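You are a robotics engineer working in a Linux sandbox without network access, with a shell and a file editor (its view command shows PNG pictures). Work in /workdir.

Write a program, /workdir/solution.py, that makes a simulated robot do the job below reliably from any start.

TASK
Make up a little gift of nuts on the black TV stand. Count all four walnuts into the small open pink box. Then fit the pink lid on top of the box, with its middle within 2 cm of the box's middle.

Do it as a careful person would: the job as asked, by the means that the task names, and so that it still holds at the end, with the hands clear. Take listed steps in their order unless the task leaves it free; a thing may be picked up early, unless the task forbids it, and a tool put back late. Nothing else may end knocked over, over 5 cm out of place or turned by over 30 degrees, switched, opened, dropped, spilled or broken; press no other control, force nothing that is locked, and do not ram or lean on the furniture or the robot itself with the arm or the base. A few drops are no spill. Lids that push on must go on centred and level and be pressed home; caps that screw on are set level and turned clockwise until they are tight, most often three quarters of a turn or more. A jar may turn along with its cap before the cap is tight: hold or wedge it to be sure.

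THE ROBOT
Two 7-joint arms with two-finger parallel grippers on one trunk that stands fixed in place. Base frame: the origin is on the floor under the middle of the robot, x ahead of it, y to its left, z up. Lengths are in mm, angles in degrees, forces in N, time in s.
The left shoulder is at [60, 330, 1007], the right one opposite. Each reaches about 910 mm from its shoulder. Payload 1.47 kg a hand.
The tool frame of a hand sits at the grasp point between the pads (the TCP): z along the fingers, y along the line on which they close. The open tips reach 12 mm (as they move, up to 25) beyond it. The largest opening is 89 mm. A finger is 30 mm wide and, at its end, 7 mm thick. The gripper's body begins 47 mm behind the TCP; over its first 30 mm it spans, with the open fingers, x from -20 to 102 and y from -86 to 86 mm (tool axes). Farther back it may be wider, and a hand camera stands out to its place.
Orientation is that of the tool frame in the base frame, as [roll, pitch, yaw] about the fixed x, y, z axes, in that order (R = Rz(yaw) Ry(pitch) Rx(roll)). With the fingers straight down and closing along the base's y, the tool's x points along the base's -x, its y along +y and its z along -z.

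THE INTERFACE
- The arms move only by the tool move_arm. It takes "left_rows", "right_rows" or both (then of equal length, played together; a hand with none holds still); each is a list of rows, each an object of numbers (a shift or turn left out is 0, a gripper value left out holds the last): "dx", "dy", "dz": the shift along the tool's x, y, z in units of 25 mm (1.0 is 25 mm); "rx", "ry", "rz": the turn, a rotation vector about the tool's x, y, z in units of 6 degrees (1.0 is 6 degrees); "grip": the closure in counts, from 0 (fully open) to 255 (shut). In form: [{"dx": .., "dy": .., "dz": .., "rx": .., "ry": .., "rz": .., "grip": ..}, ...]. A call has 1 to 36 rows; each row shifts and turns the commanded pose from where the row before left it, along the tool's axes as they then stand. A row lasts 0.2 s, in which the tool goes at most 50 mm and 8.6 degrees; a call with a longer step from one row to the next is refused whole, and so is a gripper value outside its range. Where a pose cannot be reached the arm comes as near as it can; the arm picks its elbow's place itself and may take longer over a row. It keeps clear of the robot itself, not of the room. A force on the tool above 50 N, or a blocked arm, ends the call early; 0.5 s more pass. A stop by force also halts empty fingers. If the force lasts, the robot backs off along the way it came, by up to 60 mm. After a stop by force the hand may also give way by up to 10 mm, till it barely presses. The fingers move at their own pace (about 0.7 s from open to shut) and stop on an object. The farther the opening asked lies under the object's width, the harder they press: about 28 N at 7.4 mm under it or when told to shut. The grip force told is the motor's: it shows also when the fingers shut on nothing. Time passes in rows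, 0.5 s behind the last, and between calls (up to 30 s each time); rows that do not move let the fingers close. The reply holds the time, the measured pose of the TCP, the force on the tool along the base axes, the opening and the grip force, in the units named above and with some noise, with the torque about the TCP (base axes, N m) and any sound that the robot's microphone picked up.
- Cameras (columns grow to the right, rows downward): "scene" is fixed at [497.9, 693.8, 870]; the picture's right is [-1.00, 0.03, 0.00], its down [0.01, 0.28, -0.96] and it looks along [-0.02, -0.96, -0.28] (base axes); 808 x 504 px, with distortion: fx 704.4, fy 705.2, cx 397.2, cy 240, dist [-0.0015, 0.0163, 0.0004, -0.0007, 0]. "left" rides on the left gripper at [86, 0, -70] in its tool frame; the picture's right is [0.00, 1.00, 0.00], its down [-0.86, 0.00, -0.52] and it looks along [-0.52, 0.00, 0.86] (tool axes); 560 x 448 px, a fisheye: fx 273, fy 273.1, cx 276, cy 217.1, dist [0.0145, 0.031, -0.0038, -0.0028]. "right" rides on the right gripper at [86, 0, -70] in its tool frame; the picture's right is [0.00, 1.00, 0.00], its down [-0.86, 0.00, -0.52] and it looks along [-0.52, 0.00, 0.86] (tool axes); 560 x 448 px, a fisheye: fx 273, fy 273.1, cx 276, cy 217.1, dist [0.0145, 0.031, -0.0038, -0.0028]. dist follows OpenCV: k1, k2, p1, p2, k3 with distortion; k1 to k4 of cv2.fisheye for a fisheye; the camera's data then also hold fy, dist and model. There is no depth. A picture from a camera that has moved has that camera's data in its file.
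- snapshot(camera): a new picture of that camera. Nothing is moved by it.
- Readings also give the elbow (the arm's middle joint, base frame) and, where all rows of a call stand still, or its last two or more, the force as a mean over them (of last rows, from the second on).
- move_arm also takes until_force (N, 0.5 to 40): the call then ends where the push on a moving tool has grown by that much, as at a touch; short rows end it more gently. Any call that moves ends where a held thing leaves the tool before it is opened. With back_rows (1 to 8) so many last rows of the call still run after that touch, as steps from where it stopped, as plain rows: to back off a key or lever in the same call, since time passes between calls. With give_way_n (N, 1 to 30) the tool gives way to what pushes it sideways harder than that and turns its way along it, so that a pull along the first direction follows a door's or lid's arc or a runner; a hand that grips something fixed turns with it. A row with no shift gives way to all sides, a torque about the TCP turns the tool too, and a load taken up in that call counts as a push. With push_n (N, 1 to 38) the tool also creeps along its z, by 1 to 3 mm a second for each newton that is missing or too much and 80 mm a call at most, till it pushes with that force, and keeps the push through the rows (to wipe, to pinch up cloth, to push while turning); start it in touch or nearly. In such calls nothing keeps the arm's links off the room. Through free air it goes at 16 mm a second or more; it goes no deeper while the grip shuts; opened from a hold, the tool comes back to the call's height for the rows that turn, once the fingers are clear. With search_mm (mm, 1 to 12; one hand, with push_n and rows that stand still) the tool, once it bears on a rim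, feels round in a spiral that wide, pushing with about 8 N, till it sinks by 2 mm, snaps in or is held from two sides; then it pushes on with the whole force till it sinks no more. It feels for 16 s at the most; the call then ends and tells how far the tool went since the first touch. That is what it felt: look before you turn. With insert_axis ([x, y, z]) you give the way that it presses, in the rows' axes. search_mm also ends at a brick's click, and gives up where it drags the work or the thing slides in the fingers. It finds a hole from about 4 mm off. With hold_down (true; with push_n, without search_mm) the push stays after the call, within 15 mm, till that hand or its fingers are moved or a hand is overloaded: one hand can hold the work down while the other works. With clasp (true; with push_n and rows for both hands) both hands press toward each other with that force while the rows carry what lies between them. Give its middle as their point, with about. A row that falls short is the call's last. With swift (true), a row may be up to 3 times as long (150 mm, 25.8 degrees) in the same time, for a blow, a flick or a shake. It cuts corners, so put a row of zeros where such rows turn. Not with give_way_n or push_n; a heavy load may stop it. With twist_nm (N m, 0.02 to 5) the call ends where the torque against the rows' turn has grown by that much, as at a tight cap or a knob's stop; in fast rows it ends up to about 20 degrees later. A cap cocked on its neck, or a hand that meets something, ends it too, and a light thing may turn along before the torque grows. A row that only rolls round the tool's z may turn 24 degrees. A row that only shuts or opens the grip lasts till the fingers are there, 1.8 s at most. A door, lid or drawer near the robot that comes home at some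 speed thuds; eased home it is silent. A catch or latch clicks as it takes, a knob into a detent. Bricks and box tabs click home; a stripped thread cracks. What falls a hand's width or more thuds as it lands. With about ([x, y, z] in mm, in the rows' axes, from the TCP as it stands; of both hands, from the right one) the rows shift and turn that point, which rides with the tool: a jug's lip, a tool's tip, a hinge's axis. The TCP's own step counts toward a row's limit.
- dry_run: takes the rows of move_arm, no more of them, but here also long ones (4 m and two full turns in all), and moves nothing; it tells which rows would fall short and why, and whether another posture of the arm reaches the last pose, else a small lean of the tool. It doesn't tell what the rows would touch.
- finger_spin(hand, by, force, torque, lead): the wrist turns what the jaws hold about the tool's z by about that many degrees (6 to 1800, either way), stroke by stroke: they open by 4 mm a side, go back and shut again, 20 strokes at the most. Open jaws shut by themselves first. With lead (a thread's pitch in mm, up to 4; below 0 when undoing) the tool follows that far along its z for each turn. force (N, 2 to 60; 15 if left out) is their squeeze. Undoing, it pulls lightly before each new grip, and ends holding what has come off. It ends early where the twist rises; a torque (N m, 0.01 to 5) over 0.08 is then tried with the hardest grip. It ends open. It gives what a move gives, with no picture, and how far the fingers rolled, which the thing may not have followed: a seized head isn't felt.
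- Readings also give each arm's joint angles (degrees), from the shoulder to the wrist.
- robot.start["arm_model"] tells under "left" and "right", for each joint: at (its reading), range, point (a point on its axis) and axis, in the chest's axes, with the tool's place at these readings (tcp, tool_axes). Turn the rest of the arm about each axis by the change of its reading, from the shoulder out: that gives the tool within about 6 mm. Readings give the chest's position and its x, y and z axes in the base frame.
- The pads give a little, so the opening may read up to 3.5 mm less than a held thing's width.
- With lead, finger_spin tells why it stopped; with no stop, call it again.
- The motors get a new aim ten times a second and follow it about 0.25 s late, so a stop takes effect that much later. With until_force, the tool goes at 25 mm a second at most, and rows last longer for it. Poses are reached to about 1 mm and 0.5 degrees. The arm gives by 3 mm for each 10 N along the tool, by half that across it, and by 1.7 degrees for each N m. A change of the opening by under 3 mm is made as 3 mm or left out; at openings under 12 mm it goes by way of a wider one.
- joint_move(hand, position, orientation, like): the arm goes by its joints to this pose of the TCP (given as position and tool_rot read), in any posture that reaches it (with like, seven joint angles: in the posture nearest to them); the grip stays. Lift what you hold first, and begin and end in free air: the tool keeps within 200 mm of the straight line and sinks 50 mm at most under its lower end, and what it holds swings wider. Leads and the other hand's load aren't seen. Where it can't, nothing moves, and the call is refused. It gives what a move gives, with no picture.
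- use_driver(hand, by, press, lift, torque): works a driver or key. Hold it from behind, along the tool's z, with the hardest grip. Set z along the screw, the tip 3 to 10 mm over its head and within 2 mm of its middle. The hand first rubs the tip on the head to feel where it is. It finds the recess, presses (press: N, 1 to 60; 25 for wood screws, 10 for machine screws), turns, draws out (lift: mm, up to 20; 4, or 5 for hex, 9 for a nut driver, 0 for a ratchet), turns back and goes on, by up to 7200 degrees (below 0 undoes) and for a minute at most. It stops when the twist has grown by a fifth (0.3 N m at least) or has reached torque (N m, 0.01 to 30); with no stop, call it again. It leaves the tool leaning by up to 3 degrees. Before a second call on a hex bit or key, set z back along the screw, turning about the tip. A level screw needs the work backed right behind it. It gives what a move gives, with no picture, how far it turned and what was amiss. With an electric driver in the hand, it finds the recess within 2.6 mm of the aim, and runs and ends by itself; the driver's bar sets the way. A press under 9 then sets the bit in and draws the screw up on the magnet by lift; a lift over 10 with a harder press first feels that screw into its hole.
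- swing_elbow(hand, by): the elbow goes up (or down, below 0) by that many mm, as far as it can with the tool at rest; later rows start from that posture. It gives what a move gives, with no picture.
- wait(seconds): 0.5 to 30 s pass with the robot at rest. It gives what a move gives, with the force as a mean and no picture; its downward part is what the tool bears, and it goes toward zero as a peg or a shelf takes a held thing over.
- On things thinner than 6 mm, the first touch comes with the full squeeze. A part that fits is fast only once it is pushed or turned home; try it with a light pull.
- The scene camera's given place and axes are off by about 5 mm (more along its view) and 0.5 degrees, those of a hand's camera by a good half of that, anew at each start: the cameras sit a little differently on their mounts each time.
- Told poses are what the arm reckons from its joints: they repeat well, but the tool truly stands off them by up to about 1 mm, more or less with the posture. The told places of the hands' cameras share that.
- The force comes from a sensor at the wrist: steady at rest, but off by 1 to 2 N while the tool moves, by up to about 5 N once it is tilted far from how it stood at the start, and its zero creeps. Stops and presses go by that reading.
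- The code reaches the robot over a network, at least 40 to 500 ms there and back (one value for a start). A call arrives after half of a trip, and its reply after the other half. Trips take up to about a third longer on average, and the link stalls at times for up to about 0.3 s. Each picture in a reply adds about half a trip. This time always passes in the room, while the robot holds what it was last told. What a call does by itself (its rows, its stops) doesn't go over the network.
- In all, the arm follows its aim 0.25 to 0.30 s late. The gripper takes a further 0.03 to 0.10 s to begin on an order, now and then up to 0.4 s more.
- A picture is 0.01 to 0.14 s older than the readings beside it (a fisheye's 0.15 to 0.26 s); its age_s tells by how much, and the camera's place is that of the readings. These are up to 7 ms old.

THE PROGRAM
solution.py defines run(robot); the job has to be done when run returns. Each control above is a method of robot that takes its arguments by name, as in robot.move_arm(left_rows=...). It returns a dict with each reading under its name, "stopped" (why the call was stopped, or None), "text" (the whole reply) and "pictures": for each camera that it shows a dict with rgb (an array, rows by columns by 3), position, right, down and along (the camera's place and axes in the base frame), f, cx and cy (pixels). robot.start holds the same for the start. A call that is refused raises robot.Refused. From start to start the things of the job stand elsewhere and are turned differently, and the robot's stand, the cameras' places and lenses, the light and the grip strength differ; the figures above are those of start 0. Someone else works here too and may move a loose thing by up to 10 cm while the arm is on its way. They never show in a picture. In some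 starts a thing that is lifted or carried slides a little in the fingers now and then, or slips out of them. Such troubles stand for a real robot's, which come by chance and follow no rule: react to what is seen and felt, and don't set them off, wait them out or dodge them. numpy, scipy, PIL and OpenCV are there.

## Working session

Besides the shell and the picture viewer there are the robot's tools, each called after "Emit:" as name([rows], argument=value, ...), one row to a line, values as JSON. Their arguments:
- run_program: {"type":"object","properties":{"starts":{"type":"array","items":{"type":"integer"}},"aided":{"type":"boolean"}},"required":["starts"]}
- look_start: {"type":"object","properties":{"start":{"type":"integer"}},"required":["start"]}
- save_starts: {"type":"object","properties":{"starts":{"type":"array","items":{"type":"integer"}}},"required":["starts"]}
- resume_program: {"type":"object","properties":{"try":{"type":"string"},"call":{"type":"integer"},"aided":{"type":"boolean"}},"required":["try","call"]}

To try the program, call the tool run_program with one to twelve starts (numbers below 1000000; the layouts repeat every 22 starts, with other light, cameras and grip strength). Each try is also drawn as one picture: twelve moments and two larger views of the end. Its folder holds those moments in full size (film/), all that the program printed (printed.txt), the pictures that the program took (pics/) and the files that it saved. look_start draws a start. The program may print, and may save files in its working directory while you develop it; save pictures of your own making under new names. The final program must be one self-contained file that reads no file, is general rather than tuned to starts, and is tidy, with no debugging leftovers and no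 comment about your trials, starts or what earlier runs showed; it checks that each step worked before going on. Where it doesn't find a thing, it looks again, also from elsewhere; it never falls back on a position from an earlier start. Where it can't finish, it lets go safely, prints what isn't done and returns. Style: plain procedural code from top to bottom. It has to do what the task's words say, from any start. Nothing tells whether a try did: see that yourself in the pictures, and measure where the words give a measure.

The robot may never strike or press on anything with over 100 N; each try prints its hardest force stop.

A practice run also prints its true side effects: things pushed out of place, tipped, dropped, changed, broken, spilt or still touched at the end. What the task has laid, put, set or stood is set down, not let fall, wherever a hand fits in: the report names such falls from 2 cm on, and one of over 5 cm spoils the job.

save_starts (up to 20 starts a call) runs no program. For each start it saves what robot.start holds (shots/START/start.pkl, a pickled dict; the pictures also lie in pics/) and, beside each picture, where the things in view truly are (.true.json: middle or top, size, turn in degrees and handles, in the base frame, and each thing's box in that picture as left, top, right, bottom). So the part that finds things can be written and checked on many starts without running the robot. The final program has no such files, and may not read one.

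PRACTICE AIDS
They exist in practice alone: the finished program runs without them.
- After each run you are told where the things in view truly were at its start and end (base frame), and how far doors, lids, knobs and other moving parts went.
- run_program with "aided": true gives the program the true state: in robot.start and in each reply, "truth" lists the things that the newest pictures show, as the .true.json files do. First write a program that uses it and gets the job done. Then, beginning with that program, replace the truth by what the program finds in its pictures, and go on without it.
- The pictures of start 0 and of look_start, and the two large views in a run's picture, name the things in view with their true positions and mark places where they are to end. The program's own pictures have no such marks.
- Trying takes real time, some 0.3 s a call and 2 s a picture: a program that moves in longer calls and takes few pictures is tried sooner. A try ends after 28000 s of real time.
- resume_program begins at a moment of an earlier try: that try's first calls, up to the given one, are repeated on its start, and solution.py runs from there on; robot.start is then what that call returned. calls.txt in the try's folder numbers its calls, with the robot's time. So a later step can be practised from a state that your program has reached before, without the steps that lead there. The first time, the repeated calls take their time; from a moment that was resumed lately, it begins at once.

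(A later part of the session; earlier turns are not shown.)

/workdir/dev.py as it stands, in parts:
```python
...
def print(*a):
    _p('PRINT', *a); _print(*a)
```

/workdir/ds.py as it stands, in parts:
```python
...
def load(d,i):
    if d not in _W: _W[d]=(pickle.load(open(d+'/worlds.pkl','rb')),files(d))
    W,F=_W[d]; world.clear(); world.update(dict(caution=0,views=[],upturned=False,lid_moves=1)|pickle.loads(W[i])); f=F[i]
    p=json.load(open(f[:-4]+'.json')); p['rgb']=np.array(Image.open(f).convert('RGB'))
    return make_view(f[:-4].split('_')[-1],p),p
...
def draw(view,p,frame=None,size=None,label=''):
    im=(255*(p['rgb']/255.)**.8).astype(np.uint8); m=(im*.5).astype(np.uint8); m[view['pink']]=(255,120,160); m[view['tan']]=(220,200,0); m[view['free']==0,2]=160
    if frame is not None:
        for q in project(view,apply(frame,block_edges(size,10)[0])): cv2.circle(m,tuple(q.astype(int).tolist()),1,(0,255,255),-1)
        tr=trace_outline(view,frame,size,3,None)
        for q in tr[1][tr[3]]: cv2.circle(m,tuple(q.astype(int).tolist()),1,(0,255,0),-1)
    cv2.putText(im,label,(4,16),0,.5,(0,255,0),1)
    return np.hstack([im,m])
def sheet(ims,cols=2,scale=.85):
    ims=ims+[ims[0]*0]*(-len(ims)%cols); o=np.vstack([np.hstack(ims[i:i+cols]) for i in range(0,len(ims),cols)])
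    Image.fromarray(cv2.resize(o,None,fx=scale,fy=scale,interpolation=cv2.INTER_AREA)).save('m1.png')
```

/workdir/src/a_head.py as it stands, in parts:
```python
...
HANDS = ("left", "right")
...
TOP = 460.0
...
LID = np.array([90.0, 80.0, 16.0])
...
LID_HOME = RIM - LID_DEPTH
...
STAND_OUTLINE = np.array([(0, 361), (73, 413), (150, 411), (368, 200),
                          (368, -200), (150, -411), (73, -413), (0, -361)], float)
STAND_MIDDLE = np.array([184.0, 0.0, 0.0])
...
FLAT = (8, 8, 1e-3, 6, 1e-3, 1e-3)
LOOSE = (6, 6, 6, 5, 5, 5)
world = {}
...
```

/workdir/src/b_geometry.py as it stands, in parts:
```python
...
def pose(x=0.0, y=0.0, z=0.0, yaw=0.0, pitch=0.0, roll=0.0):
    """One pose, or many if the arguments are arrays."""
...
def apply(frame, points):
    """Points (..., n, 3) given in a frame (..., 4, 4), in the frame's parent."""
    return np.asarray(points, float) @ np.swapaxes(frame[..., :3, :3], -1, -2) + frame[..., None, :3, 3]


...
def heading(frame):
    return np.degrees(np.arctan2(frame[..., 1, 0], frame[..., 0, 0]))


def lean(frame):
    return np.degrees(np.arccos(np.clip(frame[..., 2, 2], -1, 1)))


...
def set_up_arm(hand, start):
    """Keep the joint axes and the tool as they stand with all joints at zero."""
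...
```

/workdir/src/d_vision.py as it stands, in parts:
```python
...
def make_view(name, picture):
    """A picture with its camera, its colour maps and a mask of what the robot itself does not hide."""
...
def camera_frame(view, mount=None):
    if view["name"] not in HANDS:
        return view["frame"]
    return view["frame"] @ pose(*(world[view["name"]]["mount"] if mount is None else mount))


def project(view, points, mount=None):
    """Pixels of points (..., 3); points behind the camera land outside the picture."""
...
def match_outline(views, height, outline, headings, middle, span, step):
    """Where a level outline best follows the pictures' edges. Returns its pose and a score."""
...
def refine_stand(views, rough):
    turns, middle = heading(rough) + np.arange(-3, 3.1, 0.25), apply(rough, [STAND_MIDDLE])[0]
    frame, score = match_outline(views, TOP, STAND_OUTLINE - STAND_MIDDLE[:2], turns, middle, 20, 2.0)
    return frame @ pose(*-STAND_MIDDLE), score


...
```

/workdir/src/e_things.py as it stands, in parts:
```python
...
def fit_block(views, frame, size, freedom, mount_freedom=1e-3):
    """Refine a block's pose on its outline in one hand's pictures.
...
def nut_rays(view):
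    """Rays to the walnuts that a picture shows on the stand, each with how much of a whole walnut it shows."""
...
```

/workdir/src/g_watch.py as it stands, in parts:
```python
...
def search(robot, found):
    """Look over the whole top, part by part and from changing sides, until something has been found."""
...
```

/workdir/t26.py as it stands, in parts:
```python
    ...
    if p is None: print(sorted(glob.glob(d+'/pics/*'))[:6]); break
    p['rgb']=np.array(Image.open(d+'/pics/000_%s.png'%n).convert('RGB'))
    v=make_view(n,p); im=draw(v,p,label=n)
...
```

View /workdir/m1.png

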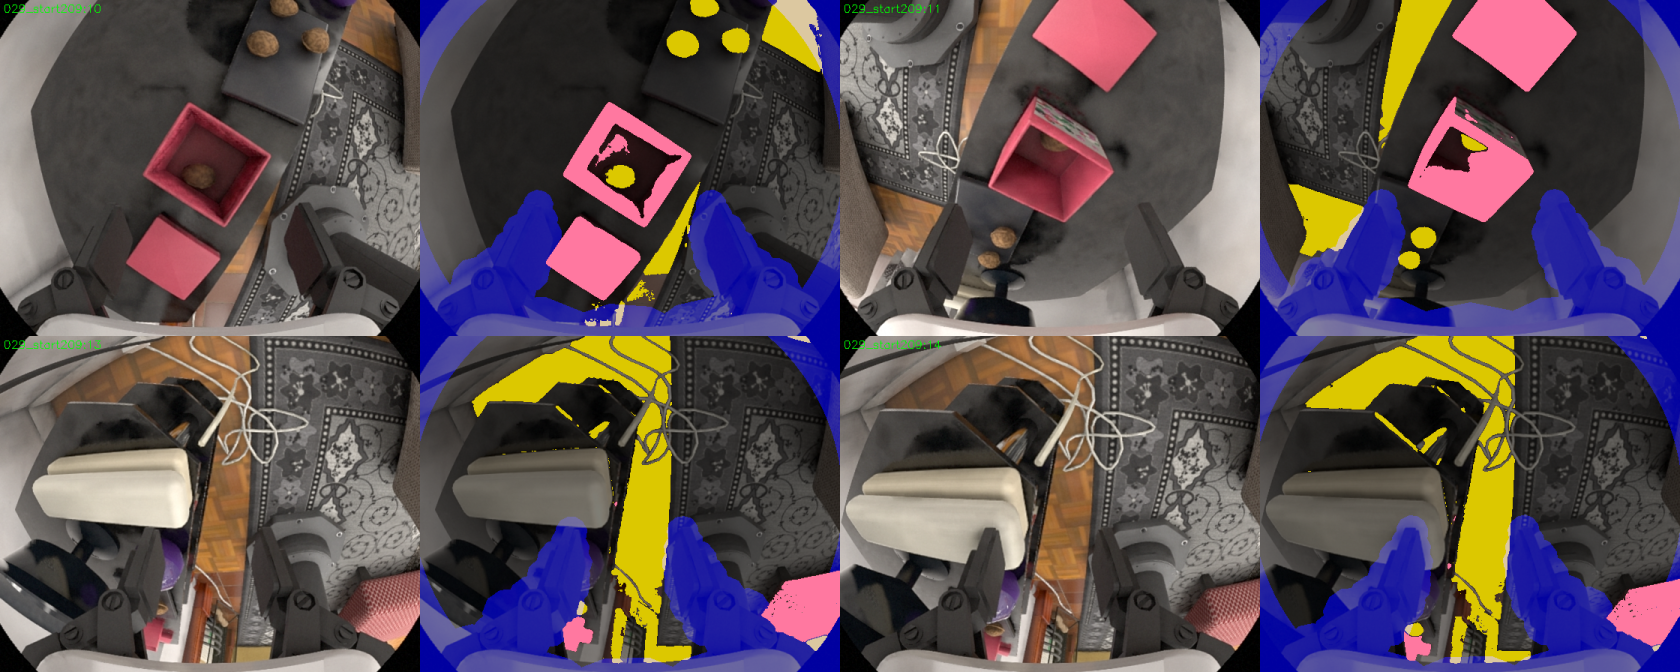

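```bash
cd /workdir && grep -v "track_nuts\|track box\|plan_route" runs/030_start206/log.txt | cut -c1-200 | head -70
```

```text
 285.6 > put_lid_on 
 285.6   > drag_lid 
 285.6     > approach draw the lid nearer left cost 5 end (619.7 78.5 536.4 | y-64.5 p-0.0 r-180.0)
 294.1     = look #0 (619.8 78.5 536.4 | y-4.5 p-0.2 r179.9) 
 294.1     = track lid False (619.7 78.5 460.0 | y100.5 p0.0 r-0.0) 
 294.1     > approach have a look left cost 3 end (587.6 90.2 656.3 | y-20.0 p-30.0 r180.0)
 302.6     = look #1 (588.0 90.2 656.6 | y-19.9 p-29.8 r180.0) 
 302.6     = track lid True (619.9 78.2 460.0 | y100.5 p0.0 r0.0) 
 302.6     > approach draw the lid nearer left cost 5 end (619.7 78.5 536.4 | y-64.5 p-0.0 r-180.0)
 311.0     = set_gap 62 -> 61.1 
 313.2     = move False 4 want [619.9  78.2 504.4] at (620.6 78.3 505.1 | y-4.6 p0.1 r180.0) F [-0.6, 0.2, -0.2] gap 61.1  
 316.4     = move True 3 want [619.9  78.2 488.4] at (620.4 78.3 496.9 | y-4.6 p-0.2 r180.0) F [-0.2, 0.6, 0.7] gap 61.1 stopped in row 11 (left hand): the force on the tool changed by as much as was 
 320.4     = move False  want [619.9  78.2 493.4] at (621.1 76.4 496.8 | y-64.4 p-0.2 r180.0) F [-0.7, -1.1, 6.2] gap 61.9  
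 322.2     = move False  want [621.1  76.4 538.8] at (618.9 78.6 535.1 | y-64.4 p-0.1 r-179.9) F [-0.6, 0.2, -0.3] gap 61.1  
 322.2     > approach have a look left cost 7 end (569.2 120.9 619.1 | y-40.0 p0.0 r180.0)
 325.4     = set_gap 89 -> 88.4 
 326.8     = look #2 (569.1 120.9 618.9 | y-40.0 p0.0 r-179.8) 
 326.8     = track lid True (616.8 82.8 460.0 | y61.0 p-0.0 r0.0) 
 326.8 > put_lid_on 
 326.8   > take_lid 
 326.8     > approach take the lid left cost 27 end (604.0 59.8 485.7 | y61.0 p-45.0 r-180.0)
 336.9     = look #3 (592.6 38.6 545.5 | y60.8 p-45.0 r-179.8) 
 336.9     = track lid True (616.6 82.3 460.0 | y61.3 p-0.0 r0.0) 
 338.6     = set_gap 89 -> 88.4 
 342.2     = move False 5 want [604.   59.2 485.7] at (603.7 58.5 486.0 | y61.3 p-45.0 r-179.9) F [-0.4, 0.0, -0.7] gap 88.4  
 344.0     = set_gap 0 -> 80.1 
 346.2     = move False  want [592.1  37.5 545.5] at (590.8 37.7 545.2 | y61.3 p-45.0 r179.9) F [-0.2, -0.2, -0.8] gap 80.1  
 346.2   > lay_lid left
 347.7     = look #4 (591.1 37.4 545.3 | y61.3 p-44.9 r179.9) 
 347.7       = fit_block 1 views share 1.00 worst 1.00 doubt 0.44 
 347.7     = measure_hold (1.0 0.6 37.4 | y0.3 p-45.0 r179.7) lid (604.7 60.9 519.5 | y61.0 p0.1 r-0.2)  
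 347.7     > approach lay the lid on the box left cost 19 end (708.0 -15.2 549.8 | y22.8 p-45.0 r-179.8)
 355.4     = look #5 (659.3 -31.0 582.0 | y22.7 p-44.8 r-179.5) 
 357.5     = look #6 (659.3 -31.0 582.0 | y22.7 p-44.8 r-179.5) 
 357.5       = fit_block 1 views share 1.00 worst 1.00 doubt 0.55 
 357.5     = measure_hold (0.7 0.1 37.5 | y0.3 p-44.8 r179.6) lid (684.0 -20.4 555.9 | y22.8 p-0.0 r0.2)  
 361.7     = move False 4 want [713.5  -2.2 577.4] at (713.7 -1.8 577.5 | y26.5 p-40.9 r174.6) F [-0.5, 0.0, -0.7] gap 80.1  
 364.6     = move False 3 want [713.5  -2.2 565.9] at (713.4 -1.5 565.3 | y26.2 p-40.5 r175.0) F [-0.2, -0.2, -0.5] gap 80.1  
 367.5     = move False 5 want [709.1 -12.6 565.9] at (709.6 -14.1 565.6 | y26.2 p-40.5 r174.9) F [-0.5, -0.2, -0.8] gap 80.1  
 369.9     = move False 5 want [707.9 -15.2 558.6] at (708.0 -14.7 559.2 | y22.5 p-45.0 r-179.5) F [-0.1, 0.0, 0.4] gap 80.1  
 369.9     > push_down 12 14.1
 371.5       = move False  want [708.  -14.7 554.2] at (708.9 -15.0 557.8 | y22.5 p-45.3 r-179.4) F [-0.7, 0.9, 5.1] gap 80.1  
 372.9       = move False  want [708.  -14.7 554.1] at (708.6 -15.7 556.4 | y22.6 p-45.6 r-179.6) F [-0.9, 0.4, 8.3] gap 80.1  
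 374.0       = move False  want [708.  -14.7 554.4] at (708.2 -15.7 554.7 | y22.6 p-45.6 r-179.8) F [-0.3, -0.2, 8.6] gap 80.1  
 375.2       = move False  want [708.  -14.7 552.8] at (707.8 -15.6 552.9 | y22.5 p-45.6 r-179.8) F [0.8, -1.0, 8.1] gap 80.1  
 376.3       = move False  want [708.  -14.7 550.8] at (707.9 -15.7 551.3 | y22.6 p-45.5 r180.0) F [-1.3, -1.0, 10.4] gap 80.1  
 377.4       = move False  want [708.  -14.7 549.8] at (708.0 -15.6 551.2 | y22.6 p-45.5 r179.9) F [-2.1, -1.1, 12.2] gap 80.1  
 379.1       = move False  want [709.4 -20.7 559.5] at (708.5 -16.4 551.3 | y22.6 p-45.3 r-179.6) F [-1.8, 0.2, 3.1] gap 80.1  
 379.1     = push_down True 
 380.4     = set_gap 89 -> 88.9 
 382.1     = move False  want [707.5 -15.4 578.3] at (707.0 -15.7 578.3 | y22.4 p-44.7 r-179.4) F [-1.1, -0.4, -0.8] gap 88.9  
```

```bash
cd /workdir && grep -n "look #\|track_nuts\|= survey" runs/029_start209/log.txt | sed -n '1,24p' | cut -c1-250; ls runs/029_start209/pics | head -8; cat > t36.py <<'E'
from ds import *
d=glob.glob('runs/'+sys.argv[1]+'*')[0]
ims=[]
def mark(v,p,label):
    im=draw(v,p,label=label); eye=camera_frame(v)[:3,3]
    edge=np.vstack([np.linspace(a,b,30) for a,b in zip(STAND_OUTLINE,np.roll(STAND_OUTLINE,-1,0))])
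    edge=apply(world['stand'],np.column_stack([edge,np.full(len(edge),TOP)]))
    for q in project(v,edge): cv2.circle(im,(int(q[0])+560,int(q[1])),1,(0,255,255),-1)
    for ray,fill in nut_rays(v):
        q=project(v,eye+300*ray)
        for o in (0,560): cv2.circle(im,(int(q[0])+o,int(q[1])),12,(255,0,0),1)
        cv2.putText(im,'%.2f'%fill,(int(q[0])+570,int(q[1])),0,.4,(255,255,255),1)
    return im
for a in sys.argv[2:]:
    if a in ('left','right'):
        load(d,0); f=d+'/pics/000_%s.png'%a
        p=json.load(open(f[:-4]+'.json')); p['rgb']=np.array(Image.open(f).convert('RGB')); v=make_view(a,p)
    else: v,p=load(d,int(a))
    ims.append(mark(v,p,a))
sheet(ims,1 if len(ims)<3 else 2,1 if len(ims)<3 else .75)
E
python t36.py 029_start209 right 3
```

```text
1:   0.0   = track_nuts [505.5 -21.7 487. ] [537.3 -72.9 487. ] [570.8  -8.1 487. ] [598.6 -77.4 487. ] inbox 0 
2:   0.0   = track_nuts [507.6 -23.8 487. ] [540.1 -75.2 487. ] [575.  -10.2 487. ] [602.4 -81.1 487. ] [ 588.8 -350.   487. ] [ 573.  -323.2  487. ] inbox 0 
10:  21.3       = look #0 (485.1 142.1 606.6 | y-20.1 p-30.0 r-179.9) 
15:  26.4       = look #1 (516.0 107.7 611.0 | y-119.9 p0.1 r-179.8) 
20:  35.6       = look #2 (507.8 138.7 611.4 | y139.8 p-0.2 r-179.9) 
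29:  44.8       = look #3 (483.0 -144.4 657.8 | y-0.1 p-44.8 r-179.8) 
32:  44.8       = track_nuts [517.  -25.3 475. ] [548.  -75.8 475. ] [584.6  -9.6 475. ] [614.7 -82.6 475. ] [ 603.9 -358.2  475. ] [ 578.6 -339.7  475.1] [ 578.8 -305.1  475. ] [ 556.2 -278.5  475. ] [ 546.2 -251.   475. ] inbox 0 
35:  51.4       = look #4 (497.8 -245.9 650.4 | y-59.8 p-14.8 r180.0) 
38:  51.4       = track_nuts [511.9 -23.6 475.2] [548.  -75.8 475. ] [584.6  -9.6 475. ] [614.7 -82.6 475. ] [ 606.3 -370.8  474.8] [ 576.7 -346.8  474.5] inbox 0 
39:  51.4   = survey bowl [ 711. -164.    0.]  tray (608.5 -227.9 460.0 | y123.0 p0.0 r0.0)  nuts [511.9 -23.6 475.2] [548.  -75.8 475. ] [584.6  -9.6 475. ] [614.7 -82.6 475. ] [ 606.3 -370.8  474.8] [ 576.7 -346.8  474.5] [1.4s]
45:  62.3     = look #5 (512.0 -23.3 581.5 | y-90.1 p-0.2 r179.9) 
48:  62.3     = track_nuts [512.8 -22.8 475.2] [547.1 -75.9 475. ] [584.4  -8.4 475.1] [615.  -82.9 475. ] [ 606.3 -370.8  474.8] [ 576.7 -346.8  474.5] inbox 0 
50:  68.3     = look #6 (513.5 -22.5 494.3 | y-90.1 p0.2 r-179.9) 
57:  78.4     = look #7 (518.3 141.2 590.3 | y-73.0 p-0.1 r180.0) 
60:  84.0     = look #8 (519.9 141.1 519.6 | y-73.0 p-0.1 r180.0) 
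65:  89.4   = look #9 (518.1 140.6 590.3 | y-73.1 p-0.1 r-179.9) 
68:  89.4   = track_nuts [547.1 -75.9 475. ] [584.4  -8.4 475.1] [615.  -82.9 475. ] [ 606.3 -370.8  474.8] [ 576.7 -346.8  474.5] inbox 1 
75: 111.4       = look #10 (495.6 148.3 606.1 | y-40.0 p-29.8 r-179.9) 
80: 120.9       = look #11 (509.2 136.5 611.7 | y140.1 p0.1 r-179.9) 
85: 130.4       = look #12 (511.0 113.9 611.2 | y-120.1 p0.0 r179.9) 
95: 142.9     = look #13 (599.2 -384.6 581.5 | y-60.0 p5.2 r-172.0) 
98: 142.9     = track_nuts [547.1 -75.9 475.2] [584.4  -8.4 475.1] [615.  -82.9 475. ] [ 606.  -370.7  474.9] [ 577.3 -346.3  474.6] inbox 0 
100: 147.3     = look #14 (601.7 -379.2 537.4 | y-60.0 p4.9 r-171.8) 
113: 156.0     = look #15 (572.4 -363.3 580.8 | y-60.0 p9.9 r-171.8) 
000_left.json
000_left.png
000_right.json
000_right.png
000_scene.json
000_scene.png
015_left.json
015_left.png
```

View /workdir/m1.png

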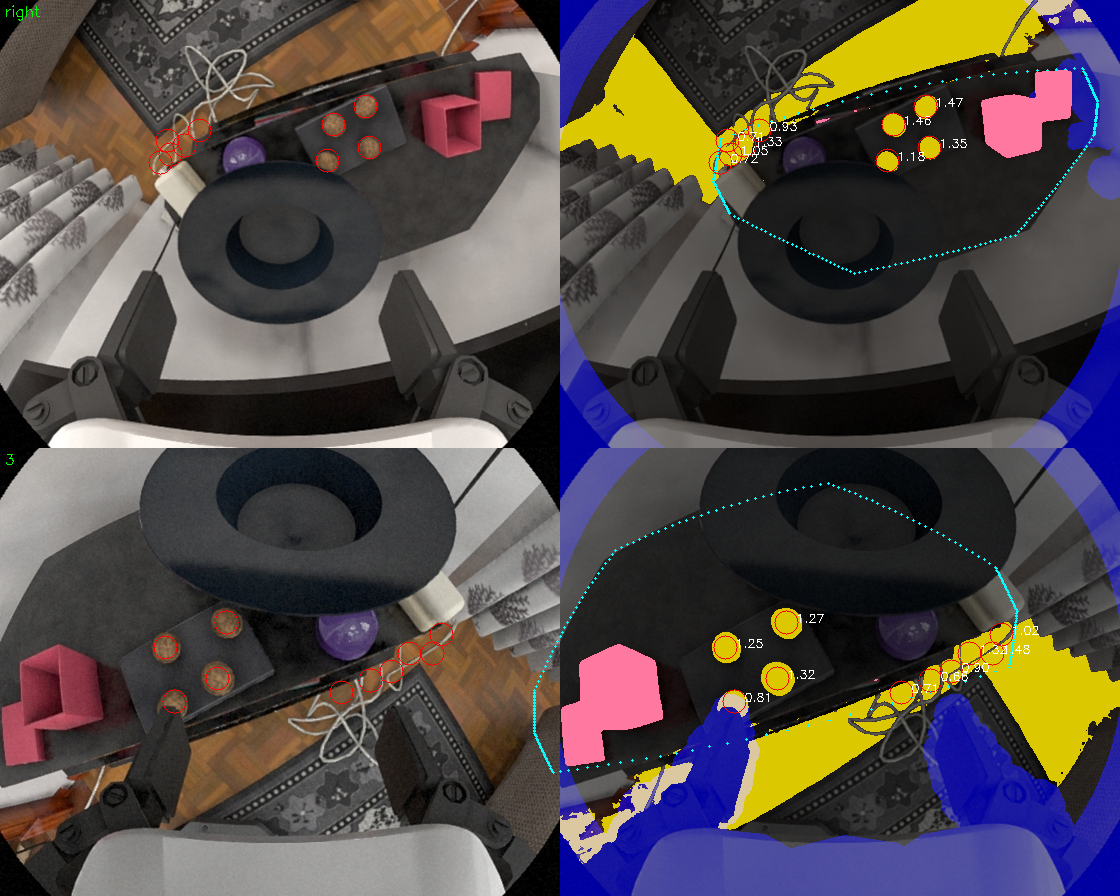

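```bash
cd /workdir && ls shots | sort -n | tr '\n' ' '; echo; ls shots/0 shots/0/pics; grep -h "get_bearings" runs/*/log.txt /dev/null | head -0; python - <<'E'
import glob,re,collections
R=collections.defaultdict(list)
for f in sorted(glob.glob('runs/*/log.txt')):
    s=int(re.search(r'start(\d+)',f).group(1))
    for l in open(f):
        m=re.search(r'get_bearings stand \((\S+) (\S+) \S+ \| y(\S+)',l)
        if m: R[s%22].append((s,*map(float,m.groups()))); break
for k in sorted(R): print(k,sorted(set(R[k])))
E
python - <<'E'
import json
t=json.load(open('/workdir/shots/0/pics/000_scene.true.json'))
t=t if isinstance(t,list) else t.get('things',t)
print([x['name'] for x in t])
E
```

```text
0 1 2 3 4 5 6 7 8 9 10 11 12 13 14 15 16 17 18 19 20 21 22 23 24 25 26 27 28 29 30 31 32 33 34 35 36 37 38 39 
shots/0:
pics
start.pkl

shots/0/pics:
000_left.json
000_left.png
000_left.true.json
000_right.json
000_right.png
000_right.true.json
000_scene.json
000_scene.png
000_scene.true.json
0 [(0, 421.2, -171.4, -24.2), (110, 417.2, -168.2, -25.0), (110, 417.9, -166.8, -25.5)]
1 [(1, 556.9, -110.2, 20.8), (111, 557.5, -107.7, 21.2)]
2 [(2, 557.7, -104.4, 20.5), (112, 560.9, -109.2, 20.8), (134, 559.9, -108.2, 20.8), (200, 564.9, -113.2, 20.8)]
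3 [(3, 525.9, -5.2, 20.8), (135, 524.5, -0.7, 21.2), (201, 525.9, -0.2, 20.8)]
4 [(4, 559.2, 31.1, 21.0), (202, 561.2, 30.1, 21.0)]
5 [(5, 561.5, -110.7, 21.2), (203, 558.7, -105.4, 20.5)]
6 [(6, 595.9, 2.8, 20.8), (204, 599.9, -4.2, 20.8)]
7 [(7, 558.2, -108.9, 21.0), (139, 556.9, -110.2, 20.8), (205, 559.2, -112.9, 21.0)]
8 [(8, 424.3, -169.6, -23.5), (140, 421.2, -171.4, -24.2), (206, 424.9, -172.2, -24.0)]
9 [(9, 566.5, -39.7, 21.2), (207, 558.9, -39.2, 20.8)]
10 [(10, 419.6, -173.9, -23.8), (208, 416.9, -174.2, -24.0)]
11 [(11, 487.7, -34.4, 20.5), (209, 474.9, -26.1, 14.5)]
12 [(12, 563.5, -43.7, 21.2), (144, 561.5, -39.7, 21.2), (210, 558.5, -36.7, 21.2)]
13 [(13, 524.7, -4.4, 20.5), (101, 523.2, 1.1, 21.0), (211, 521.9, -6.2, 20.8)]
14 [(14, 592.7, -4.4, 20.5), (14, 595.2, -3.9, 21.0), (102, 596.8, -5.4, 21.5)]
15 [(15, 556.9, -103.2, 20.8), (103, 561.2, -106.9, 21.0), (147, 559.2, -106.9, 21.0)]
16 [(16, 559.2, -116.9, 21.0), (104, 556.9, -112.2, 20.8), (148, 562.2, -105.9, 21.0)]
17 [(17, 522.2, -70.9, 21.0), (105, 523.9, -77.2, 20.8)]
18 [(18, 524.5, -71.7, 21.2), (106, 521.9, -72.2, 20.8), (150, 528.9, -73.2, 20.8)]
19 [(19, 525.9, -70.2, 20.8), (107, 527.9, -79.2, 20.8)]
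20 [(20, 526.5, -73.7, 21.2), (108, 527.2, -73.9, 21.0)]
21 [(21, 372.9, -226.4, -23.2), (109, 369.9, -226.2, -24.0)]
['walnut', 'bead box', 'walnut', 'walnut', 'walnut', 'bead box lid', 'glass paperweight', 'pedestal bowl', 'tablet case']
```

Emit:
save_starts(starts=[200,201,202,203,204,205,206,207,208,209,210,211,1000,1001,1002,1003,1004,1005,1006,1007])

```text
shots/200: start.pkl, pics/000_scene.true.json, pics/000_right.true.json, pics/000_left.true.json
shots/201: start.pkl, pics/000_scene.true.json, pics/000_right.true.json, pics/000_left.true.json
shots/202: start.pkl, pics/000_scene.true.json, pics/000_right.true.json, pics/000_left.true.json
shots/203: start.pkl, pics/000_scene.true.json, pics/000_right.true.json, pics/000_left.true.json
shots/204: start.pkl, pics/000_scene.true.json, pics/000_right.true.json, pics/000_left.true.json
shots/205: start.pkl, pics/000_scene.true.json, pics/000_right.true.json, pics/000_left.true.json
shots/206: start.pkl, pics/000_scene.true.json, pics/000_right.true.json, pics/000_left.true.json
shots/207: start.pkl, pics/000_scene.true.json, pics/000_right.true.json, pics/000_left.true.json
shots/208: start.pkl, pics/000_scene.true.json, pics/000_right.true.json, pics/000_left.true.json
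shots/209: start.pkl, pics/000_scene.true.json, pics/000_right.true.json, pics/000_left.true.json
shots/210: start.pkl, pics/000_scene.true.json, pics/000_right.true.json, pics/000_left.true.json
shots/211: start.pkl, pics/000_scene.true.json, pics/000_right.true.json, pics/000_left.true.json
shots/1000: start.pkl, pics/000_scene.true.json, pics/000_right.true.json, pics/000_left.true.json
shots/1001: start.pkl, pics/000_scene.true.json, pics/000_right.true.json, pics/000_left.true.json
shots/1002: start.pkl, pics/000_scene.true.json, pics/000_right.true.json, pics/000_left.true.json
shots/1003: start.pkl, pics/000_scene.true.json, pics/000_right.true.json, pics/000_left.true.json
shots/1004: start.pkl, pics/000_scene.true.json, pics/000_right.true.json, pics/000_left.true.json
shots/1005: start.pkl, pics/000_scene.true.json, pics/000_right.true.json, pics/000_left.true.json
shots/1006: start.pkl, pics/000_scene.true.json, pics/000_right.true.json, pics/000_left.true.json
shots/1007: start.pkl, pics/000_scene.true.json, pics/000_right.true.json, pics/000_left.true.json
```

```bash
cd /workdir && cat > t37.py <<'E'
from ds import *
import time
from multiprocessing import Pool
def start(s):
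    st=pickle.load(open('shots/%s/start.pkl'%s,'rb')); world.clear(); world.update(reading=dict(st),caution=0)
    for h in HANDS: set_up_arm(h,st)
    return st,[make_view(h,st['pictures'][h]) for h in HANDS]
def one(s):
    cv2.setNumThreads(1)
    st,views=start(s); out=[]
    for a in np.arange(-90,90,2.0):
        fr,sc=match_outline(views,TOP,STAND_OUTLINE-STAND_MIDDLE[:2],[a],(600,0),600,7.0) if abs(abs(a)-20)<11 else (None,0)
        out.append((sc,a,fr))
    out.sort(key=lambda o:-o[0]); r=[]
    for sc,a,fr in out[:5]:
        f,s2=refine_stand(views,fr@pose(*-STAND_MIDDLE)); r.append('%d:%.2f>%.1f:%.2f'%(a,sc,heading(f),s2))
    return '%s(%d) '%(s,int(s)%22)+'  '.join(r)
if __name__=='__main__':
    S=sorted(__import__('os').listdir('shots'),key=int)
    with Pool(4) as p:
        for l in p.imap(one,S): print(l)
E
nproc; time python t37.py | awk 'NR<=12 || NR>40'
```

```text
2
0(0) -24:0.72>-24.2:0.75  -26:0.71>-24.2:0.74  -28:0.70>-25.0:0.68  -22:0.66>-24.2:0.75  -30:0.61>-27.0:0.54
1(1) 22:0.75>20.8:0.76  20:0.74>20.7:0.76  18:0.66>20.8:0.76  24:0.57>21.0:0.76  16:0.56>19.0:0.54
2(2) 18:0.63>21.0:0.61  16:0.62>19.0:0.52  22:0.60>21.2:0.68  20:0.59>21.2:0.68  24:0.57>21.2:0.50
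3(3) 20:0.57>20.7:0.65  22:0.51>20.8:0.65  18:0.49>20.8:0.65  24:0.44>21.0:0.63  14:0.43>13.2:0.33
4(4) 22:0.60>21.0:0.58  20:0.57>21.0:0.58  18:0.55>21.0:0.58  16:0.52>18.8:0.41  24:0.48>21.0:0.58
5(5) 20:0.67>21.2:0.56  22:0.61>21.2:0.56  18:0.58>21.0:0.56  24:0.56>21.0:0.56  14:0.49>17.0:0.37
6(6) 20:0.71>20.7:0.75  18:0.66>21.0:0.75  22:0.65>20.8:0.75  24:0.57>21.0:0.75  16:0.52>19.0:0.51
7(7) 20:0.60>21.0:0.70  16:0.55>19.0:0.51  24:0.54>21.0:0.70  22:0.53>21.0:0.70  18:0.52>21.0:0.70
8(8) -24:0.60>-23.5:0.59  -22:0.54>-23.8:0.59  -26:0.53>-23.5:0.59  -28:0.47>-25.0:0.53  -30:0.45>-27.2:0.34
9(9) 22:0.62>21.2:0.65  20:0.60>21.2:0.65  18:0.52>21.0:0.65  24:0.50>21.2:0.66  16:0.47>19.0:0.34
10(10) -22:0.67>-23.8:0.72  -24:0.67>-23.8:0.71  -20:0.63>-23.0:0.68  -26:0.62>-23.8:0.71  -28:0.60>-25.0:0.59
11(11) 18:0.75>20.5:0.77  16:0.72>19.0:0.60  20:0.71>20.7:0.77  22:0.71>20.8:0.77  14:0.66>17.0:0.49
200(2) 20:0.65>20.7:0.72  22:0.63>20.8:0.72  18:0.57>20.8:0.72  16:0.54>19.0:0.51  24:0.54>21.0:0.71
201(3) 20:0.65>20.7:0.74  22:0.58>20.8:0.75  18:0.56>20.8:0.75  14:0.51>17.0:0.39  16:0.51>19.0:0.49
202(4) 20:0.73>21.0:0.70  22:0.67>21.0:0.70  24:0.59>21.0:0.71  18:0.59>21.0:0.71  26:0.47>23.0:0.56
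203(5) 22:0.63>20.5:0.73  20:0.63>20.2:0.73  18:0.53>20.3:0.73  24:0.52>21.0:0.72  16:0.50>19.0:0.55
204(6) 20:0.74>20.7:0.76  22:0.70>21.0:0.76  24:0.64>21.0:0.76  18:0.62>21.0:0.76  16:0.52>19.0:0.53
205(7) 20:0.58>21.0:0.57  22:0.55>20.8:0.57  18:0.53>21.0:0.57  24:0.48>21.0:0.57  28:0.45>25.0:0.33
206(8) -24:0.65>-24.0:0.71  -22:0.60>-24.0:0.71  -26:0.58>-24.0:0.71  -28:0.52>-25.0:0.63  -30:0.49>-27.0:0.39
207(9) 20:0.70>20.7:0.85  22:0.66>20.8:0.85  18:0.64>20.8:0.86  16:0.59>19.0:0.60  24:0.54>21.0:0.85
208(10) -24:0.72>-24.0:0.64  -22:0.68>-24.0:0.64  -26:0.66>-24.0:0.65  -28:0.62>-25.0:0.54  -20:0.60>-23.0:0.61
209(11) 14:0.64>14.5:0.47  16:0.64>18.8:0.49  20:0.60>21.0:0.62  24:0.59>21.0:0.49  12:0.58>14.5:0.47
210(12) 20:0.72>21.2:0.78  18:0.72>21.0:0.78  22:0.67>21.5:0.78  16:0.65>19.0:0.64  24:0.58>21.5:0.78
211(13) 22:0.72>20.8:0.76  20:0.71>20.7:0.76  18:0.66>20.8:0.76  24:0.63>21.0:0.75  16:0.61>19.0:0.62
1000(10) -26:0.67>-24.0:0.73  -28:0.65>-25.0:0.65  -24:0.63>-24.0:0.73  -22:0.63>-24.0:0.73  -20:0.57>-23.0:0.65
1001(11) 22:0.67>21.5:0.74  20:0.66>21.5:0.74  14:0.63>16.2:0.47  16:0.62>19.0:0.58  18:0.60>21.0:0.73
1002(12) 20:0.69>21.0:0.79  22:0.67>20.8:0.79  18:0.66>20.8:0.78  16:0.58>19.0:0.61  24:0.57>21.0:0.78
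1003(13) 20:0.70>21.0:0.81  18:0.67>21.0:0.81  22:0.64>20.8:0.81  16:0.61>19.0:0.60  14:0.56>16.5:0.49
1004(14) 22:0.86>21.0:0.85  20:0.84>21.2:0.85  24:0.68>21.0:0.85  18:0.65>21.0:0.85  16:0.62>19.0:0.59
1005(15) 22:0.69>20.8:0.70  20:0.66>21.2:0.70  18:0.58>20.8:0.70  24:0.54>21.0:0.70  14:0.51>17.0:0.38
1006(16) 22:0.73>20.5:0.73  20:0.72>20.5:0.73  24:0.66>21.0:0.69  18:0.64>20.5:0.73  26:0.58>23.0:0.51
1007(17) 22:0.69>21.2:0.76  20:0.68>21.2:0.76  18:0.64>21.0:0.76  16:0.63>19.0:0.55  14:0.62>17.0:0.48
real	1m2.961s
user	1m57.303s
sys	0m6.709s
```

```bash
cd /workdir && sed -n '175,494p' runs/029_start211/log.txt | grep -v "track_nuts\|plan_route\|set_gap\|look #" | awk '/> push_down/{p=1;last="";print;next} /= push_down/{p=0;print prev2;print;next} p{prev2=last;last=$0;next} {print}' | grep -v "approach have\|fit_block 1" | cut -c1-175 | head -120
```

```text
 226.9   > lay_lid left
 228.0     = measure_hold (-10.0 -0.4 25.1 | y-0.0 p-37.3 r-179.5) lid (545.7 322.2 522.3 | y-24.4 p-0.1 r0.6)  
 228.0     > approach lay the lid on the box left cost 15 end (653.2 176.4 550.0 | y-54.7 p-37.3 r179.5)
 233.6     = track box True (650.1 173.1 460.0 | y125.4 p-0.0 r-0.0) 
 234.9     = measure_hold (-10.3 -0.6 24.9 | y-0.1 p-37.1 r-179.4) lid (620.7 216.7 556.3 | y-54.9 p-0.1 r-0.0)  
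 238.6     = move False 4 want [637.6 180.  574.9] at (636.9 180.1 574.7 | y-57.4 p-41.2 r-175.2) F [0.4, 0.1, -0.7] gap 80.0  
 241.2     = move False 3 want [637.6 180.  563.4] at (638.0 179.8 563.2 | y-57.6 p-40.8 r-175.8) F [0.4, -0.3, -0.4] gap 80.0  
 244.0     = move False 5 want [648.7 178.1 563.4] at (649.5 177.9 564.1 | y-57.4 p-41.2 r-175.2) F [0.6, 0.1, -0.3] gap 80.0  
 245.6     = move False 5 want [651.5 177.5 558.6] at (651.1 178.0 559.0 | y-54.6 p-37.0 r180.0) F [0.3, 0.6, 1.4] gap 80.0  
 245.6     > push_down 12 13.9
 253.0       = move False  want [651.1 178.  548.6] at (650.7 178.1 549.6 | y-54.7 p-37.7 r-179.9) F [2.7, -0.7, 13.0] gap 80.0  
 254.2     = push_down True 
 256.6     = move False  want [650.4 177.2 577.1] at (651.1 177.8 577.1 | y-54.5 p-37.1 r179.9) F [0.6, 0.1, -0.1] gap 88.8  
 256.6 > close_box 
 256.6     > examine_lid 
 270.3       = fit_block 2 views share 0.86 worst 0.09 doubt 0.22 
 270.3       = fit_block 2 views share 0.27 worst 0.00 doubt 0.22 
 270.3   = examine_lid True (656.4 172.1 525.9 | y-54.7 p-2.6 r0.2) up0  box [1.1s]
 270.3   > press_lid 
 270.3     > approach press the lid home left cost 19 end (670.2 153.6 569.6 | y5.3 p-36.0 r180.0)
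 278.4     = move True 3 want [670.2 153.6 565.6] at (670.9 152.6 569.8 | y5.1 p-36.1 r-179.9) F [-0.4, 0.4, 1.2] gap 16.4 stopped in row 14 (left hand): the force on the tool
 278.4     > push_down 37 5.2
 289.2       = move False  want [670.9 152.6 566.6] at (672.1 152.1 568.1 | y6.0 p-39.1 r179.2) F [5.1, -1.1, 37.8] gap 16.8  
 291.9     = push_down True 
 293.8     = move False  want [673.5 151.8 608.8] at (673.1 152.2 607.0 | y5.6 p-36.0 r180.0) F [0.1, 0.0, 0.1] gap 16.4  
 293.8   = press_lid True 
 293.8     > examine_lid 
 304.2       = fit_block 2 views share 0.84 worst 0.08 doubt 0.22 
 304.2       = fit_block 2 views share 0.37 worst 0.00 doubt 0.13 
 304.2   = examine_lid True (658.9 169.5 524.8 | y-54.6 p1.0 r2.3) up0  box 
 304.2   > press_lid 
 304.2     > approach press the lid home left cost 20 end (669.7 189.8 569.6 | y5.4 p-36.0 r180.0)
 315.9     = move True 3 want [669.7 189.8 565.6] at (670.2 188.6 568.8 | y5.5 p-35.8 r179.7) F [0.2, -0.1, 0.1] gap 16.0 stopped in row 14 (left hand): the force on the tool 
 315.9     > push_down 37 4.2
 326.6       = move False  want [670.2 188.6 566.6] at (671.5 187.8 568.1 | y6.0 p-39.1 r179.1) F [3.2, -0.3, 38.6] gap 16.4  
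 329.1     = push_down True 
 330.9     = move False  want [673.  188.1 608.7] at (672.3 188.4 607.3 | y5.7 p-36.0 r179.6) F [0.0, 0.2, 0.3] gap 16.0  
 330.9   = press_lid True 
 330.9     > examine_lid 
 342.6       = fit_block 2 views share 0.71 worst 0.00 doubt 0.26 
 342.6       = fit_block 2 views share 0.71 worst 0.00 doubt 0.25 
 342.6       = fit_block 2 views share 0.49 worst 0.00 doubt 0.40 
 342.6       = fit_block 2 views share 0.37 worst 0.00 doubt 0.15 
 342.6   = examine_lid True (661.9 168.3 526.6 | y-54.6 p0.2 r-2.1) up0  box [1.0s]
 342.6   > press_lid 
 342.6     > approach press the lid home left cost 16 end (643.5 155.9 569.6 | y-9.6 p-28.0 r180.0)
 355.3     = move True 3 want [643.5 155.9 565.6] at (643.8 156.4 568.6 | y-9.6 p-27.8 r179.8) F [-0.3, 0.2, 0.3] gap 16.4 stopped in row 14 (left hand): the force on the tool
 355.3     > push_down 37 4.0
 364.3       = move False  want [643.8 156.4 566.6] at (645.6 155.7 568.1 | y-9.5 p-31.0 r179.8) F [1.9, 0.0, 36.8] gap 16.8  
 366.7     = push_down True 
 368.5     = move False  want [647.  155.4 608.2] at (646.9 155.5 607.9 | y-9.6 p-28.1 r180.0) F [0.1, 0.3, 0.0] gap 16.4  
 368.5   = press_lid True 
 368.5     > examine_lid 
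 379.3       = fit_block 2 views share 0.73 worst 0.00 doubt 0.29 
 379.3       = fit_block 2 views share 0.81 worst 0.00 doubt 0.25 
 379.3       = fit_block 2 views share 0.51 worst 0.00 doubt 0.41 
 379.3       = fit_block 2 views share 0.37 worst 0.00 doubt 0.14 
 379.3   = examine_lid True (666.4 167.0 524.9 | y125.2 p-0.4 r-2.9) up0  box [1.1s]
 379.3   > press_lid 
 379.3     > approach press the lid home left cost 22 end (682.0 183.3 569.6 | y5.2 p-36.0 r180.0)
 391.8     = move True 3 want [682.  183.3 565.6] at (681.9 182.5 569.0 | y5.1 p-36.2 r180.0) F [-0.3, 0.3, 0.9] gap 16.0 stopped in row 14 (left hand): the force on the tool 
 391.8     > push_down 37 4.4
 402.0       = move False  want [681.9 182.5 566.4] at (683.4 181.7 567.9 | y5.6 p-39.2 r179.1) F [3.8, -0.4, 36.2] gap 16.4  
 403.3     = push_down True 
 405.1     = move False  want [684.2 183.  608.5] at (683.5 182.0 607.8 | y5.7 p-39.5 r179.1) F [0.6, 0.3, -0.3] gap 16.0  
 405.1   = press_lid True 
 405.1     > examine_lid 
 415.6       = fit_block 2 views share 0.83 worst 0.00 doubt 0.25 
 415.6       = fit_block 2 views share 0.37 worst 0.00 doubt 0.14 
 415.6   = examine_lid True (670.0 165.4 524.8 | y124.8 p-0.5 r-2.8) up0  box 
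 415.6   > press_lid 
 415.6     > approach press the lid home left cost 23 end (685.3 182.1 569.6 | y4.8 p-36.0 r180.0)
 426.8     = move True 3 want [685.3 182.1 565.6] at (685.7 181.7 568.9 | y4.6 p-35.9 r180.0) F [0.1, 0.4, 0.6] gap 16.4 stopped in row 14 (left hand): the force on the tool c
 426.8     > push_down 37 4.3
 436.8       = move False  want [685.7 181.7 566.5] at (687.2 180.8 568.0 | y5.4 p-39.1 r179.2) F [4.5, -1.2, 36.1] gap 16.8  
 438.1     = push_down True 
 440.1     = move False  want [687.2 181.5 608.7] at (687.6 180.9 607.5 | y5.4 p-39.3 r179.1) F [0.1, 0.2, 0.4] gap 16.4  
 440.1   = press_lid True 
 440.1 ! close_box Trouble('the lid does not go home')
 440.1 PRINT Setback: the lid does not go home.
 440.1 > close_box 
 440.1     > examine_lid 
 450.9       = fit_block 2 views share 0.81 worst 0.00 doubt 0.24 
 450.9       = fit_block 2 views share 0.37 worst 0.00 doubt 0.15 
 450.9   = examine_lid True (671.8 164.3 524.7 | y124.6 p-0.5 r-3.7) up0  box 
 450.9   > press_lid 
 450.9     > approach press the lid home left cost 22 end (687.7 180.4 569.6 | y4.6 p-36.0 r180.0)
 461.9     = move True 3 want [687.7 180.4 565.6] at (687.7 180.1 568.8 | y4.6 p-35.9 r180.0) F [-0.6, 0.4, 0.6] gap 16.0 stopped in row 14 (left hand): the force on the tool 
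 461.9     > push_down 37 4.2
 471.9       = move False  want [687.7 180.1 566.3] at (689.1 179.3 567.8 | y4.9 p-39.0 r179.2) F [3.6, -1.7, 36.2] gap 16.4  
 473.3     = push_down True 
 475.1     = move False  want [690.1 180.9 608.8] at (689.3 179.4 607.6 | y5.0 p-39.4 r179.0) F [-0.2, 0.8, 0.1] gap 16.0  
 475.1   = press_lid True 
 475.1     > examine_lid 
 486.4       = fit_block 2 views share 0.81 worst 0.00 doubt 0.24 
 486.4       = fit_block 2 views share 0.37 worst 0.00 doubt 0.15 
 486.4   = examine_lid True (674.3 163.2 525.1 | y124.1 p-0.4 r-3.7) up0  box 
 486.4   > press_lid 
 486.4     > approach press the lid home left cost 23 end (690.9 178.4 569.6 | y4.1 p-36.0 r180.0)
 498.4     = move True 3 want [690.9 178.4 565.6] at (690.8 177.6 568.8 | y4.0 p-36.2 r180.0) F [-0.1, 0.1, 0.5] gap 16.4 stopped in row 14 (left hand): the force on the tool 
 498.4     > push_down 37 4.2
 508.6       = move False  want [690.8 177.6 566.6] at (692.3 176.9 568.1 | y4.3 p-39.2 r179.3) F [2.2, -1.2, 36.4] gap 17.2  
 510.0     = push_down True 
 511.8     = move False  want [692.5 177.9 608.6] at (693.2 177.6 607.0 | y4.3 p-39.5 r179.2) F [-0.2, 0.5, 0.2] gap 16.8  
 511.8   = press_lid True 
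 511.8     > examine_lid 
 522.3       = fit_block 2 views share 0.82 worst 0.00 doubt 0.24 
 522.3       = fit_block 2 views share 0.37 worst 0.00 doubt 0.14 
 522.3   = examine_lid True (677.1 162.3 524.6 | y123.9 p-0.5 r-3.4) up0  box 
 522.3   > press_lid 
 522.3     > approach press the lid home left cost 25 end (693.1 178.3 569.6 | y3.9 p-36.0 r180.0)
 533.3     = move True 3 want [693.1 178.3 565.6] at (693.4 177.4 568.8 | y3.9 p-35.8 r179.9) F [-0.4, 0.6, 0.9] gap 16.4 stopped in row 14 (left hand): the force on the tool 
 533.3     > push_down 37 4.2
 543.3       = move False  want [693.4 177.4 566.6] at (694.8 176.6 568.0 | y4.0 p-39.2 r179.4) F [2.6, -1.0, 37.2] gap 16.4  
 545.8     = push_down True 
 547.6     = move False  want [695.7 176.5 608.5] at (695.0 176.4 606.8 | y3.7 p-36.2 r-179.8) F [0.3, 0.5, 0.1] gap 16.4  
 547.6   = press_lid True 
 547.6     > examine_lid 
 558.2       = fit_block 2 views share 0.82 worst 0.00 doubt 0.24 
 558.2       = fit_block 2 views share 0.37 worst 0.00 doubt 0.14 
```

```bash
cd /workdir && grep -n "look #" runs/029_start211/log.txt | awk '$2>400 && $2<420' | cut -c1-100; cat > t38.py <<'E'
from ds import *
d=glob.glob('runs/'+sys.argv[1]+'*')[0]; I=list(map(int,sys.argv[2:]))
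load(d,I[-1]+1); lid=world['lid']; box=world['box']
V=[load(d,i) for i in I]
fit=fit_block([v for v,p in V],lid,LID,LOOSE); print(fit['pose'][:3,3],lean(fit['pose']),fit['share'])
flat=pose(*lid[:2,3],LID_HOME,heading(lid)); f2=fit_block([v for v,p in V],flat,LID,FLAT); print(f2['pose'][:3,3],f2['share'],f2['worst'])
ims=[]
for v,p in V:
    im=draw(v,p,fit['pose'],LID); c=project(v,fit['pose'][:3,3]).astype(int)
    y0=int(np.clip(c[1]-130,0,188)); x0=int(np.clip(c[0]-140,0,280))
    ims.append(np.hstack([im[y0:y0+260,x0:x0+280],im[y0:y0+260,560+x0:560+x0+280]]))
sheet(ims,1,2)
E
python t38.py 029_start211 $(grep "look #" runs/029_start211/log.txt | awk '$1>405 && $1<416' | sed 's/.*#\([0-9]*\).*/\1/')
```

```text
332: 408.7       = look #38 (629.9 166.3 601.4 | y0.0 p-30.0 r-179.9) 
335: 415.6       = look #39 (576.0 69.1 613.1 | y80.2 p-45.2 r180.0) 
[670.  165.4 524.8] 2.8771751988785152 0.826530612244898
[669.6 165.3 524. ] 0.7244897959183674 0.0
```

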